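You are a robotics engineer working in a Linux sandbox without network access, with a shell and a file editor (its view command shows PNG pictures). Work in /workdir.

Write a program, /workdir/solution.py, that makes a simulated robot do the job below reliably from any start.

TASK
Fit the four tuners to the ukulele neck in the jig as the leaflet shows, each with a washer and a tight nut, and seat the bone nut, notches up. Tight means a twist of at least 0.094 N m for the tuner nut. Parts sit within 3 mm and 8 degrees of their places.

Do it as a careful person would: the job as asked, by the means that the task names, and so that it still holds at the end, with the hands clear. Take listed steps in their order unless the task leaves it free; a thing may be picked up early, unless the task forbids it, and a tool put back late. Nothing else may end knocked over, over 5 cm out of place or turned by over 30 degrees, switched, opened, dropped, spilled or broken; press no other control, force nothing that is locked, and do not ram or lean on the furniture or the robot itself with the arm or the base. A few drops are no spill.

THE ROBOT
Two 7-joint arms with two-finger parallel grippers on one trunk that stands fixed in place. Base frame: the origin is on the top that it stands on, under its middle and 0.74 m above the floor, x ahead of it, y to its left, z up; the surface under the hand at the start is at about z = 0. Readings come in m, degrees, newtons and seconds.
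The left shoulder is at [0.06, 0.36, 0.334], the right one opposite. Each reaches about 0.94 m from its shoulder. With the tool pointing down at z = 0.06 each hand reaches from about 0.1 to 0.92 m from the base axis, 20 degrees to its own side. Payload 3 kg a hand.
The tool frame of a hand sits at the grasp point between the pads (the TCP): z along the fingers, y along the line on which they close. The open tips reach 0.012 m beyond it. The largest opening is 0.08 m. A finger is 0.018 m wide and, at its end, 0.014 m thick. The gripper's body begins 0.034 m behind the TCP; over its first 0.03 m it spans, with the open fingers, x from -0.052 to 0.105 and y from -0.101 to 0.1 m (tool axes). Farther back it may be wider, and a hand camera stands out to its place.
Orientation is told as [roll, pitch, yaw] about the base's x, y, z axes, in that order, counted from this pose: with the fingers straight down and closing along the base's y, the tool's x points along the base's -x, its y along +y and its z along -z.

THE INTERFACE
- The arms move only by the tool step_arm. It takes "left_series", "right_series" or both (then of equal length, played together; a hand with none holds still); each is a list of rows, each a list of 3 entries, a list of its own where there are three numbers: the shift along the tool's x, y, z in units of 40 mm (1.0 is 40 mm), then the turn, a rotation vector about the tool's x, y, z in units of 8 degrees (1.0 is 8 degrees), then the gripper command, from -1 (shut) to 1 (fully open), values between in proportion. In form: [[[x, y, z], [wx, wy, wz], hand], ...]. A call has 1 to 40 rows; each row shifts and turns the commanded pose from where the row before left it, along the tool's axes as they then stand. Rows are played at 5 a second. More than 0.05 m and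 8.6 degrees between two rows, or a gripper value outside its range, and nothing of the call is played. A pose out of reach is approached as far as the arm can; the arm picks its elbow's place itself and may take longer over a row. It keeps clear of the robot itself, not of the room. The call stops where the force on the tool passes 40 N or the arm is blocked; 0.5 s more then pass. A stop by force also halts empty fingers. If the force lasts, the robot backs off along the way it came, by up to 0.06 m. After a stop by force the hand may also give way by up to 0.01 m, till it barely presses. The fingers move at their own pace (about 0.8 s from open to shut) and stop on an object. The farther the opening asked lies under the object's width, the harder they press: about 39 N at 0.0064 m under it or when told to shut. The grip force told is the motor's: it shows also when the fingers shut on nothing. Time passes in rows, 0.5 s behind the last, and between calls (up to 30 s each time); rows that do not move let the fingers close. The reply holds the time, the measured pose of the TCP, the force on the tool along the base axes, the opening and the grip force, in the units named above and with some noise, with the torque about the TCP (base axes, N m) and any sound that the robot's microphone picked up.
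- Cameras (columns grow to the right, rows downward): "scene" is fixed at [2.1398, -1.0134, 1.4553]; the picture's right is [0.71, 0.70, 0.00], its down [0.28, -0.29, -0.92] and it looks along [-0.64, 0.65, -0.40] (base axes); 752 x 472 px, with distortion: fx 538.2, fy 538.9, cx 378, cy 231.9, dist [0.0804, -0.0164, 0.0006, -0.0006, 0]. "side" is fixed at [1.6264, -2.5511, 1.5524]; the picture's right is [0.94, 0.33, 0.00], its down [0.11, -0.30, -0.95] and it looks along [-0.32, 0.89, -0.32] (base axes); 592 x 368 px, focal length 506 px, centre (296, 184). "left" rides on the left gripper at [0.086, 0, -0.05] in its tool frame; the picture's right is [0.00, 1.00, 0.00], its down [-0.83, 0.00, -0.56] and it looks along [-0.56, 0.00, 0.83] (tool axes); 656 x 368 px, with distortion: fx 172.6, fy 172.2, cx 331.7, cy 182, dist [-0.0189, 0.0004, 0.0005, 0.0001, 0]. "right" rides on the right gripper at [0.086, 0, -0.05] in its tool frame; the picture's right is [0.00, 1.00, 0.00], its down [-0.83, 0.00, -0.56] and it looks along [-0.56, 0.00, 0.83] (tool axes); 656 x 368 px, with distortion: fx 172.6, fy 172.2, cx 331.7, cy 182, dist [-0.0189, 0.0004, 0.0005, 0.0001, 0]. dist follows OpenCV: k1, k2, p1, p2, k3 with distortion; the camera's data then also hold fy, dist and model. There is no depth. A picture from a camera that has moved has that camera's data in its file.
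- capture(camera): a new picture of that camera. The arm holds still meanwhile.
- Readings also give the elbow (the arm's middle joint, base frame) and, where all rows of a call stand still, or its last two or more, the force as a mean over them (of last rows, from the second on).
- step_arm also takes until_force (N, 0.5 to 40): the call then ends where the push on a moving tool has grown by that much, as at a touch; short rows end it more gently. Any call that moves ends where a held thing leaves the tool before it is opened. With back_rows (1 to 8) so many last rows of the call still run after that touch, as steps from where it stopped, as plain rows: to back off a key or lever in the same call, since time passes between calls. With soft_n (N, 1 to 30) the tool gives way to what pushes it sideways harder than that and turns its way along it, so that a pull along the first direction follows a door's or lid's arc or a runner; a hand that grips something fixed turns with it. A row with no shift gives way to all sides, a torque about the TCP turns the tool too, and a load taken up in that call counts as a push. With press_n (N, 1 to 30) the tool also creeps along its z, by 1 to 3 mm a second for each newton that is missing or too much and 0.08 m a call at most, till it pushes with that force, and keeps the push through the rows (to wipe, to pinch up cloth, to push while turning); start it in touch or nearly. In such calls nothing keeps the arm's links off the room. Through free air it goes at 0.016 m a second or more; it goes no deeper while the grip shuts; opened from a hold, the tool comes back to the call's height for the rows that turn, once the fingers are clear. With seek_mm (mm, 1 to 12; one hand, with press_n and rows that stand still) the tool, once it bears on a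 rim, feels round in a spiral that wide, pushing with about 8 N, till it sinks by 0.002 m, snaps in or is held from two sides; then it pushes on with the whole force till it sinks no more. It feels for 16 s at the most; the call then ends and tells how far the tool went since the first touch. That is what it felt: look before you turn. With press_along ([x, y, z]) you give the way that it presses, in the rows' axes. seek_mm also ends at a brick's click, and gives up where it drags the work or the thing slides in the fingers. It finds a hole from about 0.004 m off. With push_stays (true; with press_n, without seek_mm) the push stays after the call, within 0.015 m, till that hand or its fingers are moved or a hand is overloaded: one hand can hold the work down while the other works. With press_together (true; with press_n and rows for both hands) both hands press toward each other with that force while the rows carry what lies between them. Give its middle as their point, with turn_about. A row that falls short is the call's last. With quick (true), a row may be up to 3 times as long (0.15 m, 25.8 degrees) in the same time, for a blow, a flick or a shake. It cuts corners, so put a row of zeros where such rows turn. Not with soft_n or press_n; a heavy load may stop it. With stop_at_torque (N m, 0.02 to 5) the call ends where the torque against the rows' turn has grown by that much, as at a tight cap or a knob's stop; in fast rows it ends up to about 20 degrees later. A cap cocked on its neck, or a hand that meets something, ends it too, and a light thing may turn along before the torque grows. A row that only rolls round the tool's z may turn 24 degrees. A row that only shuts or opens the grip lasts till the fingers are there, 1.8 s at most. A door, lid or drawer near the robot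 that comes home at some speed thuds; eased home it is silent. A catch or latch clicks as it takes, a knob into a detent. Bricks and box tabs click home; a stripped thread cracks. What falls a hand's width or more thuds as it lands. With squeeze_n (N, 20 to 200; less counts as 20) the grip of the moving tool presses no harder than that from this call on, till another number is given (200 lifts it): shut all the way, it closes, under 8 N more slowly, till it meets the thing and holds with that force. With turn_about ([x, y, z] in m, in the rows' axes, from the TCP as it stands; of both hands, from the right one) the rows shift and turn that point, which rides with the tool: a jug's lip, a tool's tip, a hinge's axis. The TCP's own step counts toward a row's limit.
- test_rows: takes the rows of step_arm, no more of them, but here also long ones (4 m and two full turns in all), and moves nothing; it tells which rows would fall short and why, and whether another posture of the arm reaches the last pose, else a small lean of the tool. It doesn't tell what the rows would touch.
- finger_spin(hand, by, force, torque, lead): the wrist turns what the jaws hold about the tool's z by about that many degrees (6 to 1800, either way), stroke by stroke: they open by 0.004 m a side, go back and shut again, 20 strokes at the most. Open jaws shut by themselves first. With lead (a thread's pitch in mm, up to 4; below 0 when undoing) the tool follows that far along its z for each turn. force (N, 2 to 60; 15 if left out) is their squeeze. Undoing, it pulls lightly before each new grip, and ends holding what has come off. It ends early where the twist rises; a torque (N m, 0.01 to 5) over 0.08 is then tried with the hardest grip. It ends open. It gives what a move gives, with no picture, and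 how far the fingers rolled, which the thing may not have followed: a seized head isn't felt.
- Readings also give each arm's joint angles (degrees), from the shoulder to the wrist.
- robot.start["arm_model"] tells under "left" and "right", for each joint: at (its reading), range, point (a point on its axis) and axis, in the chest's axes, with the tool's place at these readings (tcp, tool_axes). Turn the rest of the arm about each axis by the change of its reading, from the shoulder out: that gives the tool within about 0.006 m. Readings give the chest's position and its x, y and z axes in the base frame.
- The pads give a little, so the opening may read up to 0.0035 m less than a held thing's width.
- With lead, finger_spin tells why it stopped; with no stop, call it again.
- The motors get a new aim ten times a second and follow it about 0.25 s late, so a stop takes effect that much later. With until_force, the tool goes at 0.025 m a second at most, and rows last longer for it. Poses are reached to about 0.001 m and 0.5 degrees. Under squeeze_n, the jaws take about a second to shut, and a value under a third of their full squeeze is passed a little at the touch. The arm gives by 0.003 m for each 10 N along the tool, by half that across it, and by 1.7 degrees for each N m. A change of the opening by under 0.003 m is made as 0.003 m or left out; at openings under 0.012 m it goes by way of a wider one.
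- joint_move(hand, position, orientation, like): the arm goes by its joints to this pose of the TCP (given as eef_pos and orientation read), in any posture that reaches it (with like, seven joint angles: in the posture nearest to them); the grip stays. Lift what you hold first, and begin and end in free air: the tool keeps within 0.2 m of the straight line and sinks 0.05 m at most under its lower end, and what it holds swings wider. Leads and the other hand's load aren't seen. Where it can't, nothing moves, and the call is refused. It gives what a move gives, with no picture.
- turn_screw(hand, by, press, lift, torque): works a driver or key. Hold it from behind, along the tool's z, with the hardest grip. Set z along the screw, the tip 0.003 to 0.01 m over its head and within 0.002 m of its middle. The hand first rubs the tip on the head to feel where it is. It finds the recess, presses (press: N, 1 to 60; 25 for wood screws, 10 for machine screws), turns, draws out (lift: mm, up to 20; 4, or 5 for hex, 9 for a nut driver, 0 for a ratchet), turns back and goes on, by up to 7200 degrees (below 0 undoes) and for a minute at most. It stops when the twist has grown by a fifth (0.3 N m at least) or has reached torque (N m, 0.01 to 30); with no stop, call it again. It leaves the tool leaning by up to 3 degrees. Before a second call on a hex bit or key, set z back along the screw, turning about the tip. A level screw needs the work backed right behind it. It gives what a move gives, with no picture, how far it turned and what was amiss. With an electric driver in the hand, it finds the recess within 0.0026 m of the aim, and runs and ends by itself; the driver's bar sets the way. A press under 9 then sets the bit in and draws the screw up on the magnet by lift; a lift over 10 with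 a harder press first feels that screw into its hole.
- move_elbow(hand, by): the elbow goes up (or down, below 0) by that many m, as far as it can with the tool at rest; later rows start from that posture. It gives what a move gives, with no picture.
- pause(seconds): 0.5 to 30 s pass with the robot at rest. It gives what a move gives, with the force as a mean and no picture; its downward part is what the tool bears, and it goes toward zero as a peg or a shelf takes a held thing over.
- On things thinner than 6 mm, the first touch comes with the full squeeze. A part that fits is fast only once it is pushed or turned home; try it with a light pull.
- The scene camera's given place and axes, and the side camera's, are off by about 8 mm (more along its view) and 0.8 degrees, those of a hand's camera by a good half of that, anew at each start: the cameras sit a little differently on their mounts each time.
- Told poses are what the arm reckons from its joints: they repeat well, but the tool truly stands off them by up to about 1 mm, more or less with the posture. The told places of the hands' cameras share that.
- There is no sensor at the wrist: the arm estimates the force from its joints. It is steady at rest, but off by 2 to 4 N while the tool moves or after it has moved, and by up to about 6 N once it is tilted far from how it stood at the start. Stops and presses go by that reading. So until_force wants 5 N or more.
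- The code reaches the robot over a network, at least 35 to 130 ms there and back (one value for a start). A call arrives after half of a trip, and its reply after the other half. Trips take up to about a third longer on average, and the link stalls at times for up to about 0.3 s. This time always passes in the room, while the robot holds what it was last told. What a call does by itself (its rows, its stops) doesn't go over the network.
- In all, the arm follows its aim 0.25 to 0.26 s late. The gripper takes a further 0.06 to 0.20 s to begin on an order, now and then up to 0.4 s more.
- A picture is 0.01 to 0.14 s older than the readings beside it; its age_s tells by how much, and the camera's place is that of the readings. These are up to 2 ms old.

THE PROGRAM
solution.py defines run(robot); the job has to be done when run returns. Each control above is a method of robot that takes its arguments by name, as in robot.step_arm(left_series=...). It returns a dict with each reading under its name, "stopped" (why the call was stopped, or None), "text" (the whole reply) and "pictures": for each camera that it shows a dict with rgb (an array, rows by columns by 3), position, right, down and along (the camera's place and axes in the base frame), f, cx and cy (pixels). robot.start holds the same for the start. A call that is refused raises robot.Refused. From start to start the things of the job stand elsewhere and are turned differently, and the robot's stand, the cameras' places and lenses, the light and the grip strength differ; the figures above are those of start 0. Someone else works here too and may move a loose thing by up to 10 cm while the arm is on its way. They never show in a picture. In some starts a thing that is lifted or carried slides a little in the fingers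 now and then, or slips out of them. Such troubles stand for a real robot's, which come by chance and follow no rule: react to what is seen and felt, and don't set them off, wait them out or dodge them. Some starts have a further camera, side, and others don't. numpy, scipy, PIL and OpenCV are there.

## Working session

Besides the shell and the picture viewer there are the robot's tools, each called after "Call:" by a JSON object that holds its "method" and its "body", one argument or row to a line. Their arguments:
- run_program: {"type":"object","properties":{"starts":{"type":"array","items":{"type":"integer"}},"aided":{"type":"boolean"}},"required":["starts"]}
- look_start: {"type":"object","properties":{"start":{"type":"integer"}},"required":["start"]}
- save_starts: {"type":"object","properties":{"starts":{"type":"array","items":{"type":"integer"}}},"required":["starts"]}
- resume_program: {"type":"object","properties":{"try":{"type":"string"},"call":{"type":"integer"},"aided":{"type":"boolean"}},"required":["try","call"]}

Start 0 reads:
time_s: 0.0
left_eef_pos: [0.5576, 0.3026, 0.342]
left_orientation: [0.0, 0.0, 0.0]
left_contact_force: [0.0, 0.0, 0.0]
left_ft_torque: [0.0, 0.0, 0.0]
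left_width: 0.08
left_finger_force: 0.0
left_joint angles: [4.7, -8.4, 1.7, 126.7, 0.3, 61.7, 6.3]
left_elbow: [0.0949, 0.355, 0.6591]
right_eef_pos: [0.5455, -0.2112, 0.2837]
right_orientation: [0.0, 0.0, 0.0]
right_contact_force: [0.0, 0.0, 0.0]
right_ft_torque: [0.0, 0.0, 0.0]
right_width: 0.08
right_finger_force: 0.1
right_joint angles: [11.3, -3.5, 5.7, 130.3, 0.4, 53.2, 16.8]
right_elbow: [0.1199, -0.3399, 0.6539]
chest position: [-0.0001, -0.0, 0.334]
chest axes: [[1.0, -0.0002, 0.0], [0.0002, 1.0, 0.0], [0.0, 0.0, 1.0]]
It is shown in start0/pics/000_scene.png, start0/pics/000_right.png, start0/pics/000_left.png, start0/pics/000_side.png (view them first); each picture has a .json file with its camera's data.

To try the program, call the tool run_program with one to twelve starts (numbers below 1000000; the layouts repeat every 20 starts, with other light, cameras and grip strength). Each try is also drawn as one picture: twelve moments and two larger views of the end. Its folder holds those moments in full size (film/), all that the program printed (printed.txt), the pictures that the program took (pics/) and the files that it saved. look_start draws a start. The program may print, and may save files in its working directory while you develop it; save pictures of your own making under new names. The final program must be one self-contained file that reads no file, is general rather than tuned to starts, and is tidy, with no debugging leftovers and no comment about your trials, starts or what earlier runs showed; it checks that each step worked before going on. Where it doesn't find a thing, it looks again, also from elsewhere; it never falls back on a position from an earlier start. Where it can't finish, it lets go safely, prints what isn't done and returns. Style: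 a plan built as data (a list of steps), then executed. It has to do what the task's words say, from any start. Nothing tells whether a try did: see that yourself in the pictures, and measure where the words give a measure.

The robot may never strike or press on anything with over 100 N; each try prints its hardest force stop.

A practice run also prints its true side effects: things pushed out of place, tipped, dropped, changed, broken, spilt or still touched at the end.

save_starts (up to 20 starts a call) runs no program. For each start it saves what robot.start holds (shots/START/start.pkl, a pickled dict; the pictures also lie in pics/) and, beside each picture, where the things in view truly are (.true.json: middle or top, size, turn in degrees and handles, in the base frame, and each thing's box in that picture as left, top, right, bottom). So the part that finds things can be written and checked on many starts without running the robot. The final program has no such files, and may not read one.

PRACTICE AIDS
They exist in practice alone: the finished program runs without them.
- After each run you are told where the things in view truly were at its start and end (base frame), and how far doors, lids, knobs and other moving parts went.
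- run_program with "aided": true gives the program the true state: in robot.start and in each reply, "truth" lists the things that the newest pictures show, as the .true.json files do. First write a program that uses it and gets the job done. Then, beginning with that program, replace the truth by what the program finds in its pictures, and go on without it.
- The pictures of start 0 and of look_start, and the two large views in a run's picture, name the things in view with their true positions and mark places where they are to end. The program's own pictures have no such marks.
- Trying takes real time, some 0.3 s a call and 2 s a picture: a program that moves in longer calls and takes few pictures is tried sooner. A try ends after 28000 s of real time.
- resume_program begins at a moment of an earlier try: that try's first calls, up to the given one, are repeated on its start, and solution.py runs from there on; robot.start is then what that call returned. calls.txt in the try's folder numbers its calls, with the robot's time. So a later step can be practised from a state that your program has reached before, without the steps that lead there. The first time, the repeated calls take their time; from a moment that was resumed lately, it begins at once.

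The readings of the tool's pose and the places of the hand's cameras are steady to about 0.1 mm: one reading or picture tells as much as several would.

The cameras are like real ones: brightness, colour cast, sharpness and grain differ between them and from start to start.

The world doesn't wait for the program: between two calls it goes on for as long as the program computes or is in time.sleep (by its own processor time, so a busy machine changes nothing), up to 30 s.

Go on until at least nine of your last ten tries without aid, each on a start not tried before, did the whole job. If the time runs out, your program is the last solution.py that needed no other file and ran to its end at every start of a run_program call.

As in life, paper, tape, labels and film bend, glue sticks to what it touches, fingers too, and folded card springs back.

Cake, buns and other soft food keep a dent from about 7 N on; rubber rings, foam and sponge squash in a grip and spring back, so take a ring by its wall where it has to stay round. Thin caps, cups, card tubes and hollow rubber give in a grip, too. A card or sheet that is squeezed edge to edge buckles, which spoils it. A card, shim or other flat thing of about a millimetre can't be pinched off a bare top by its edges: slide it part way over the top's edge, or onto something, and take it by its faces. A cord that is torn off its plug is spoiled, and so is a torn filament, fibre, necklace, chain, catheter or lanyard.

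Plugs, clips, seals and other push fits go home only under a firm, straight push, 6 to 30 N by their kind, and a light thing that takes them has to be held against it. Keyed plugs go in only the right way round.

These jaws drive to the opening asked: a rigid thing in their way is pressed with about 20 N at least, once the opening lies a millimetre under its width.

```bash
cd /workdir; ls -laR . | head -50; cat start0/pics/*.json; nproc; free -g; python3 -V
```

```text
.:
total 16
drwxr-xr-x  4 agent agent 4096 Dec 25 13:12 .
drwxr-xr-x 22 root  root  4096 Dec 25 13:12 ..
drwxr-xr-x  2 agent agent 4096 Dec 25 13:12 pics
drwxr-xr-x  3 agent agent 4096 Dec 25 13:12 start0

./pics:
total 8
drwxr-xr-x 2 agent agent 4096 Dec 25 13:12 .
drwxr-xr-x 4 agent agent 4096 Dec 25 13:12 ..

./start0:
total 12
drwxr-xr-x 3 agent agent 4096 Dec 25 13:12 .
drwxr-xr-x 4 agent agent 4096 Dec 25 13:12 ..
drwxr-xr-x 2 agent agent 4096 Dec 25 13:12 pics

./start0/pics:
total 1596
drwxr-xr-x 2 agent agent   4096 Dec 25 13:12 .
drwxr-xr-x 3 agent agent   4096 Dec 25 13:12 ..
-rw-r--r-- 1 agent agent    274 Jan  1  1970 000_left.json
-rw-r--r-- 1 agent agent 357538 Jan  1  1970 000_left.png
-rw-r--r-- 1 agent agent    276 Jan  1  1970 000_right.json
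-rw-r--r-- 1 agent agent 390856 Jan  1  1970 000_right.png
-rw-r--r-- 1 agent agent    276 Jan  1  1970 000_scene.json
-rw-r--r-- 1 agent agent 481526 Jan  1  1970 000_scene.png
-rw-r--r-- 1 agent agent    195 Jan  1  1970 000_side.json
-rw-r--r-- 1 agent agent 371037 Jan  1  1970 000_side.png
{"position": [0.4713, 0.3038, 0.3929], "right": [0.0006, 1.0, -0.0011], "down": [0.8268, 0.0002, 0.5625], "along": [0.5625, -0.0013, -0.8268], "f": 172.6, "cx": 331.7, "cy": 182.0, "fy": 172.2, "dist": [-0.0189, 0.0004, 0.0005, 0.0001, 0], "model": "radial", "age_s": 0.125}{"position": [0.4584, -0.2105, 0.3341], "right": [0.0009, 1.0, -0.0014], "down": [0.8268, -0.0001, 0.5625], "along": [0.5625, -0.0016, -0.8268], "f": 172.6, "cx": 331.7, "cy": 182.0, "fy": 172.2, "dist": [-0.0189, 0.0004, 0.0005, 0.0001, 0], "model": "radial", "age_s": 0.105}{"position": [2.1398, -1.0134, 1.4553], "right": [0.7118, 0.7024, 0.0], "down": [0.282, -0.2857, -0.9159], "along": [-0.6433, 0.6519, -0.4014], "f": 538.2, "cx": 378.0, "cy": 231.9, "fy": 538.9, "dist": [0.0804, -0.0164, 0.0006, -0.0006, 0], "model": "radial", "age_s": 0.123}{"position": [1.6264, -2.5511, 1.5524], "right": [0.9424, 0.3346, 0.0], "down": [0.1058, -0.298, -0.9487], "along": [-0.3175, 0.894, -0.3162], "f": 505.5, "cx": 296.0, "cy": 184.0, "age_s": 0.13}2
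               total        used        free      shared  buff/cache   available
Mem:               3           0           3           0           0           3
Swap:              0           0           0
Python 3.13.15
```

View /workdir/start0/pics/000_scene.png

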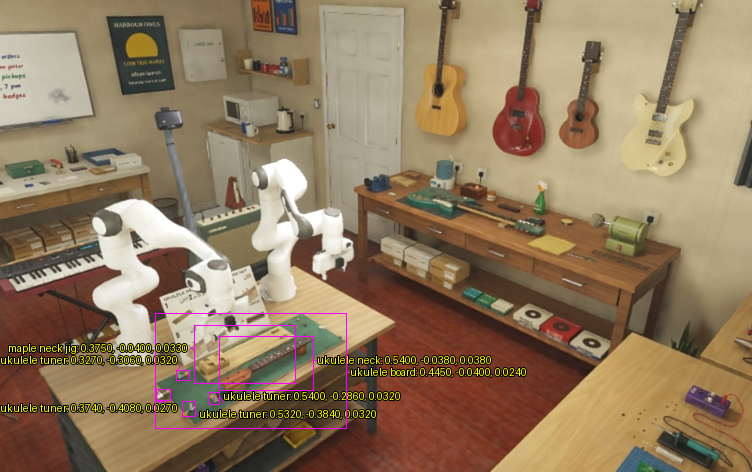

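View /workdir/start0/pics/000_right.png

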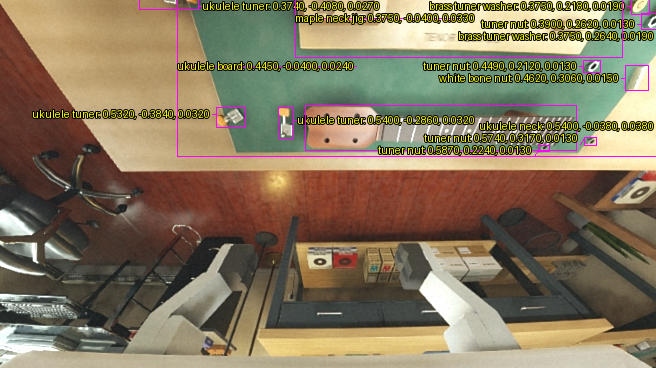

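View /workdir/start0/pics/000_left.png

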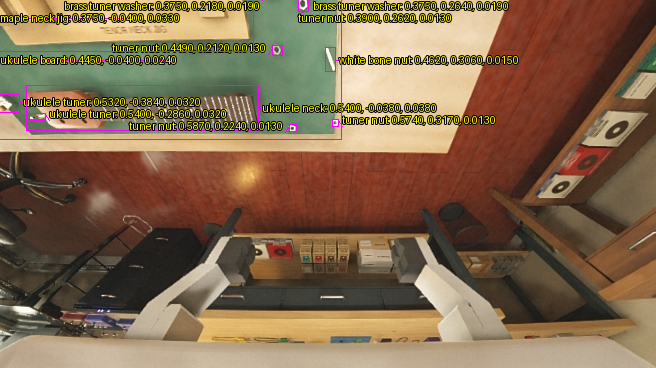

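View /workdir/start0/pics/000_side.png

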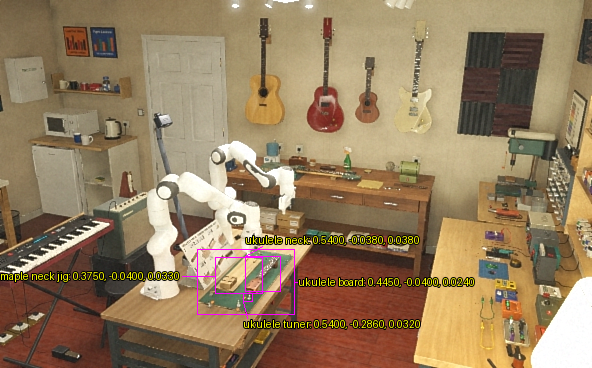

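Call:
{"method": "save_starts", "body": {
  "starts": [0,1,2,3,4,5,6,7,8,9,10,11,12,13,14,15,16,17,18,19]
}}

```text
shots/0: start.pkl, pics/000_scene.true.json, pics/000_right.true.json, pics/000_left.true.json, pics/000_side.true.json
shots/1: start.pkl, pics/000_scene.true.json, pics/000_right.true.json, pics/000_left.true.json, pics/000_side.true.json
shots/2: start.pkl, pics/000_scene.true.json, pics/000_right.true.json, pics/000_left.true.json, pics/000_side.true.json
shots/3: start.pkl, pics/000_scene.true.json, pics/000_right.true.json, pics/000_left.true.json, pics/000_side.true.json
shots/4: start.pkl, pics/000_scene.true.json, pics/000_right.true.json, pics/000_left.true.json, pics/000_side.true.json
shots/5: start.pkl, pics/000_scene.true.json, pics/000_right.true.json, pics/000_left.true.json, pics/000_side.true.json
shots/6: start.pkl, pics/000_scene.true.json, pics/000_right.true.json, pics/000_left.true.json, pics/000_side.true.json
shots/7: start.pkl, pics/000_scene.true.json, pics/000_right.true.json, pics/000_left.true.json, pics/000_side.true.json
shots/8: start.pkl, pics/000_scene.true.json, pics/000_right.true.json, pics/000_left.true.json, pics/000_side.true.json
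shots/9: start.pkl, pics/000_scene.true.json, pics/000_right.true.json, pics/000_left.true.json, pics/000_side.true.json
shots/10: start.pkl, pics/000_scene.true.json, pics/000_right.true.json, pics/000_left.true.json, pics/000_side.true.json
shots/11: start.pkl, pics/000_scene.true.json, pics/000_right.true.json, pics/000_left.true.json, pics/000_side.true.json
shots/12: start.pkl, pics/000_scene.true.json, pics/000_right.true.json, pics/000_left.true.json, pics/000_side.true.json
shots/13: start.pkl, pics/000_scene.true.json, pics/000_right.true.json, pics/000_left.true.json, pics/000_side.true.json
shots/14: start.pkl, pics/000_scene.true.json, pics/000_right.true.json, pics/000_left.true.json, pics/000_side.true.json
shots/15: start.pkl, pics/000_scene.true.json, pics/000_right.true.json, pics/000_left.true.json, pics/000_side.true.json
shots/16: start.pkl, pics/000_scene.true.json, pics/000_right.true.json, pics/000_left.true.json, pics/000_side.true.json
shots/17: start.pkl, pics/000_scene.true.json, pics/000_right.true.json, pics/000_left.true.json, pics/000_side.true.json
shots/18: start.pkl, pics/000_scene.true.json, pics/000_right.true.json, pics/000_left.true.json, pics/000_side.true.json
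shots/19: start.pkl, pics/000_scene.true.json, pics/000_right.true.json, pics/000_left.true.json, pics/000_side.true.json
```

```bash
cd /workdir; ls shots/0 shots/0/pics; cat shots/0/pics/000_right.true.json; echo; cat shots/0/pics/000_scene.true.json; echo; python3 -c "
import pickle
d=pickle.load(open('shots/0/start.pkl','rb'))
for k,v in d.items():
    if k=='pictures':
        for c,p in v.items(): print(c,{a:(b if a!='rgb' else b.shape) for a,b in p.items()})
    else: print(k,repr(v))
"; pip list 2>/dev/null
```

```text
shots/0:
pics
start.pkl

shots/0/pics:
000_left.json
000_left.png
000_left.true.json
000_right.json
000_right.png
000_right.true.json
000_scene.json
000_scene.png
000_scene.true.json
000_side.json
000_side.png
000_side.true.json
{"time_s": 0.0, "things": [{"name": "ukulele tuner", "centre": [0.54, -0.286, 0.032], "size": [0.024, 0.046, 0.043], "yaw": -97.0, "tilt": 0, "foot_top_z": [0.01, 0.053], "box": [278, 107, 293, 138]}, {"name": "ukulele tuner", "centre": [0.374, -0.408, 0.027], "size": [0.024, 0.046, 0.043], "yaw": 167.0, "tilt": 15, "foot_top_z": [0.0, 0.054], "box": [139, -19, 198, 9]}, {"name": "ukulele tuner", "centre": [0.327, -0.306, 0.032], "size": [0.024, 0.046, 0.043], "yaw": 10.0, "tilt": 0, "foot_top_z": [0.01, 0.053]}, {"name": "ukulele tuner", "centre": [0.532, -0.384, 0.032], "size": [0.024, 0.046, 0.043], "yaw": -155.0, "tilt": 0, "foot_top_z": [0.01, 0.053], "box": [216, 107, 245, 127]}, {"name": "ukulele neck", "centre": [0.54, -0.038, 0.038], "size": [0.417, 0.066, 0.057], "yaw": 90.0, "tilt": 0, "foot_top_z": [0.01, 0.067], "box": [305, 105, 576, 150]}, {"name": "brass tuner washer", "centre": [0.375, 0.218, 0.019], "size": [0.017, 0.017, 0.002], "yaw": 90.0, "tilt": 0, "foot_top_z": [0.018, 0.02], "box": [631, -5, 649,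 14]}, {"name": "brass tuner washer", "centre": [0.375, 0.264, 0.019], "size": [0.017, 0.017, 0.002], "yaw": 90.0, "tilt": 0, "foot_top_z": [0.018, 0.02], "box": [658, 2, 666, 16]}, {"name": "white bone nut", "centre": [0.462, 0.306, 0.015], "size": [0.005, 0.036, 0.01], "yaw": 114.0, "tilt": 0, "foot_top_z": [0.01, 0.02], "box": [625, 65, 648, 90]}, {"name": "tuner nut", "centre": [0.39, 0.262, 0.013], "size": [0.013, 0.015, 0.006], "yaw": -144.0, "tilt": 0, "foot_top_z": [0.01, 0.016], "box": [641, 13, 661, 29]}, {"name": "tuner nut", "centre": [0.449, 0.212, 0.013], "size": [0.013, 0.015, 0.006], "yaw": 171.0, "tilt": 0, "foot_top_z": [0.01, 0.016], "box": [583, 60, 600, 72]}, {"name": "tuner nut", "centre": [0.587, 0.224, 0.013], "size": [0.013, 0.015, 0.006], "yaw": 150.0, "tilt": 0, "foot_top_z": [0.01, 0.016], "box": [538, 145, 549, 151]}, {"name": "tuner nut", "centre": [0.574, 0.317, 0.013], "size": [0.013, 0.015, 0.006], "yaw": 43.0, "tilt": 0, "foot_top_z": [0.01, 0.016], "box": [584, 137, 596, 145]}, {"name": "ukulele board", "centre": [0.445, -0.04, 0.024], "size": [0.72, 0.32, 0.048], "yaw": 90.0, "tilt": 0, "foot_top_z": [0.0, 0.048], "box": [177, -19, 673, 156]}, {"name": "maple neck jig", "centre": [0.375, -0.04, 0.033], "size": [0.42, 0.12, 0.046], "yaw": 90.0, "tilt": 0, "foot_top_z": [0.01, 0.056], "box": [295, -22, 622, 57]}]}
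{"time_s": 0.0, "things": [{"name": "ukulele tuner", "centre": [0.54, -0.286, 0.032], "size": [0.024, 0.046, 0.043], "yaw": -97.0, "tilt": 0, "foot_top_z": [0.01, 0.053], "box": [209, 392, 219, 404]}, {"name": "ukulele tuner", "centre": [0.374, -0.408, 0.027], "size": [0.024, 0.046, 0.043], "yaw": 167.0, "tilt": 15, "foot_top_z": [0.0, 0.054], "box": [156, 389, 170, 400]}, {"name": "ukulele tuner", "centre": [0.327, -0.306, 0.032], "size": [0.024, 0.046, 0.043], "yaw": 10.0, "tilt": 0, "foot_top_z": [0.01, 0.053], "box": [176, 370, 189, 380]}, {"name": "ukulele tuner", "centre": [0.532, -0.384, 0.032], "size": [0.024, 0.046, 0.043], "yaw": -155.0, "tilt": 0, "foot_top_z": [0.01, 0.053], "box": [182, 401, 195, 416]}, {"name": "ukulele neck", "centre": [0.54, -0.038, 0.038], "size": [0.417, 0.066, 0.057], "yaw": 90.0, "tilt": 0, "foot_top_z": [0.01, 0.067], "box": [219, 336, 313, 390]}, {"name": "brass tuner washer", "centre": [0.375, 0.218, 0.019], "size": [0.017, 0.017, 0.002], "yaw": 90.0, "tilt": 0, "foot_top_z": [0.018, 0.02]}, {"name": "brass tuner washer", "centre": [0.375, 0.264, 0.019], "size": [0.017, 0.017, 0.002], "yaw": 90.0, "tilt": 0, "foot_top_z": [0.018, 0.02]}, {"name": "white bone nut", "centre": [0.462, 0.306, 0.015], "size": [0.005, 0.036, 0.01], "yaw": 114.0, "tilt": 0, "foot_top_z": [0.01, 0.02]}, {"name": "tuner nut", "centre": [0.39, 0.262, 0.013], "size": [0.013, 0.015, 0.006], "yaw": -144.0, "tilt": 0, "foot_top_z": [0.01, 0.016]}, {"name": "tuner nut", "centre": [0.449, 0.212, 0.013], "size": [0.013, 0.015, 0.006], "yaw": 171.0, "tilt": 0, "foot_top_z": [0.01, 0.016]}, {"name": "tuner nut", "centre": [0.587, 0.224, 0.013], "size": [0.013, 0.015, 0.006], "yaw": 150.0, "tilt": 0, "foot_top_z": [0.01, 0.016]}, {"name": "tuner nut", "centre": [0.574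, 0.317, 0.013], "size": [0.013, 0.015, 0.006], "yaw": 43.0, "tilt": 0, "foot_top_z": [0.01, 0.016]}, {"name": "ukulele board", "centre": [0.445, -0.04, 0.024], "size": [0.72, 0.32, 0.048], "yaw": 90.0, "tilt": 0, "foot_top_z": [0.0, 0.048], "box": [155, 313, 346, 428]}, {"name": "maple neck jig", "centre": [0.375, -0.04, 0.033], "size": [0.42, 0.12, 0.046], "yaw": 90.0, "tilt": 0, "foot_top_z": [0.01, 0.056], "box": [194, 325, 295, 383]}]}
stopped None
text 'time_s: 0.0\nleft_eef_pos: [0.5576, 0.3026, 0.342]\nleft_orientation: [0.0, 0.0, 0.0]\nleft_contact_force: [0.0, 0.0, 0.0]\nleft_ft_torque: [0.0, 0.0, 0.0]\nleft_width: 0.08\nleft_finger_force: 0.0\nleft_joint angles: [4.7, -8.4, 1.7, 126.7, 0.3, 61.7, 6.3]\nleft_elbow: [0.0949, 0.355, 0.6591]\nright_eef_pos: [0.5455, -0.2112, 0.2837]\nright_orientation: [0.0, 0.0, 0.0]\nright_contact_force: [0.0, 0.0, 0.0]\nright_ft_torque: [0.0, 0.0, 0.0]\nright_width: 0.08\nright_finger_force: 0.1\nright_joint angles: [11.3, -3.5, 5.7, 130.3, 0.4, 53.2, 16.8]\nright_elbow: [0.1199, -0.3399, 0.6539]\nchest position: [-0.0001, -0.0, 0.334]\nchest axes: [[1.0, -0.0002, 0.0], [0.0002, 1.0, 0.0], [0.0, 0.0, 1.0]]'
time_s 0.0
left_eef_pos [0.5576, 0.3026, 0.342]
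left_orientation [0.0, 0.0, 0.0]
left_contact_force [0.0, 0.0, 0.0]
left_ft_torque [0.0, 0.0, 0.0]
left_width 0.08
left_finger_force 0.0
left_joint angles [4.7, -8.4, 1.7, 126.7, 0.3, 61.7, 6.3]
left_elbow [0.0949, 0.355, 0.6591]
right_eef_pos [0.5455, -0.2112, 0.2837]
right_orientation [0.0, 0.0, 0.0]
right_contact_force [0.0, 0.0, 0.0]
right_ft_torque [0.0, 0.0, 0.0]
right_width 0.08
right_finger_force 0.1
right_joint angles [11.3, -3.5, 5.7, 130.3, 0.4, 53.2, 16.8]
right_elbow [0.1199, -0.3399, 0.6539]
chest position [-0.0001, -0.0, 0.334]
chest axes [[1.0, -0.0002, 0.0], [0.0002, 1.0, 0.0], [0.0, 0.0, 1.0]]
scene {'position': array([ 2.1398, -1.0134,  1.4553]), 'right': array([0.7118, 0.7024, 0.    ]), 'down': array([ 0.282 , -0.2857, -0.9159]), 'along': array([-0.6433,  0.6519, -0.4014]), 'f': 538.2, 'cx': 378.0, 'cy': 231.9, 'fy': 538.9, 'dist': array([ 0.0804, -0.0164,  0.0006, -0.0006,  0.    ]), 'model': 'radial', 'age_s': 0.123, 'rgb': (472, 752, 3)}
right {'position': array([ 0.4584, -0.2105,  0.3341]), 'right': array([ 9.0e-04,  1.0e+00, -1.4e-03]), 'down': array([ 8.268e-01, -1.000e-04,  5.625e-01]), 'along': array([ 0.5625, -0.0016, -0.8268]), 'f': 172.6, 'cx': 331.7, 'cy': 182.0, 'fy': 172.2, 'dist': array([-0.0189,  0.0004,  0.0005,  0.0001,  0.    ]), 'model': 'radial', 'age_s': 0.105, 'rgb': (368, 656, 3)}
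left {'position': array([0.4713, 0.3038, 0.3929]), 'right': array([ 6.0e-04,  1.0e+00, -1.1e-03]), 'down': array([8.268e-01, 2.000e-04, 5.625e-01]), 'along': array([ 0.5625, -0.0013, -0.8268]), 'f': 172.6, 'cx': 331.7, 'cy': 182.0, 'fy': 172.2, 'dist': array([-0.0189,  0.0004,  0.0005,  0.0001,  0.    ]), 'model': 'radial', 'age_s': 0.125, 'rgb': (368, 656, 3)}
side {'position': array([ 1.6264, -2.5511,  1.5524]), 'right': array([0.9424, 0.3346, 0.    ]), 'down': array([ 0.1058, -0.298 , -0.9487]), 'along': array([-0.3175,  0.894 , -0.3162]), 'f': 505.5, 'cx': 296.0, 'cy': 184.0, 'age_s': 0.13, 'rgb': (368, 592, 3)}
arm_model {'left': {'at': [4.75, -8.36, 1.74, 126.69, 0.29, 61.69, 6.32], 'range': [[-164.0, 164.0], [-99.0, 99.0], [-164.0, 164.0], [6.0, 174.0], [-164.0, 164.0], [-33.0, 179.0], [-209.0, 119.0]], 'point': [[0.06, 0.36, 0.0], [0.06, 0.36, 0.0], [0.0142, 0.3638, 0.3127], [0.0953, 0.3545, 0.3247], [0.4701, 0.3125, 0.215], [0.4701, 0.3125, 0.215], [0.5575, 0.3028, 0.108]], 'axis': [[0.0, 0.0, -1.0], [0.0828, 0.9966, 0.0], [0.1449, -0.012, -0.9894], [0.1127, 0.9936, 0.0044], [-0.8748, 0.0972, 0.4747], [0.1104, 0.9939, 0.0], [0.0004, -0.0001, 1.0]], 'slides': [False, False, False, False, False, False, False], 'tcp': [0.5575, 0.3028, 0.008], 'tool_axes': [[-1.0, 0.0004, 0.0004], [0.0004, 1.0, 0.0001], [-0.0004, 0.0001, -1.0]]}, 'right': {'at': [11.34, -3.52, 5.68, 130.29, 0.42, 53.23, 16.77], 'range': [[-164.0, 164.0], [-99.0, 99.0], [-164.0, 164.0], [6.0, 174.0], [-164.0, 164.0], [-33.0, 179.0], [-209.0, 119.0]], 'point': [[0.06, -0.36, 0.0], [0.06, -0.36, 0.0], [0.041, -0.3638, 0.3154], [0.1197, -0.3397, 0.3205], [0.4613, -0.2363, 0.1566], [0.4613, -0.2363, 0.1566], [0.5456, -0.2109, 0.0495]], 'axis': [[0.0, 0.0, 1.0], [-0.1967, 0.9805, 0.0], [-0.0602, -0.0121,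 0.9981], [-0.2925, 0.9563, -0.0061], [0.7669, 0.2308, -0.5989], [-0.2883, 0.9575, -0.0002], [-0.0002, -0.0003, -1.0]], 'slides': [False, False, False, False, False, False, False], 'tcp': [0.5455, -0.2109, -0.0505], 'tool_axes': [[-1.0, 0.0003, 0.0002], [0.0003, 1.0, -0.0003], [-0.0002, -0.0003, -1.0]]}}
```

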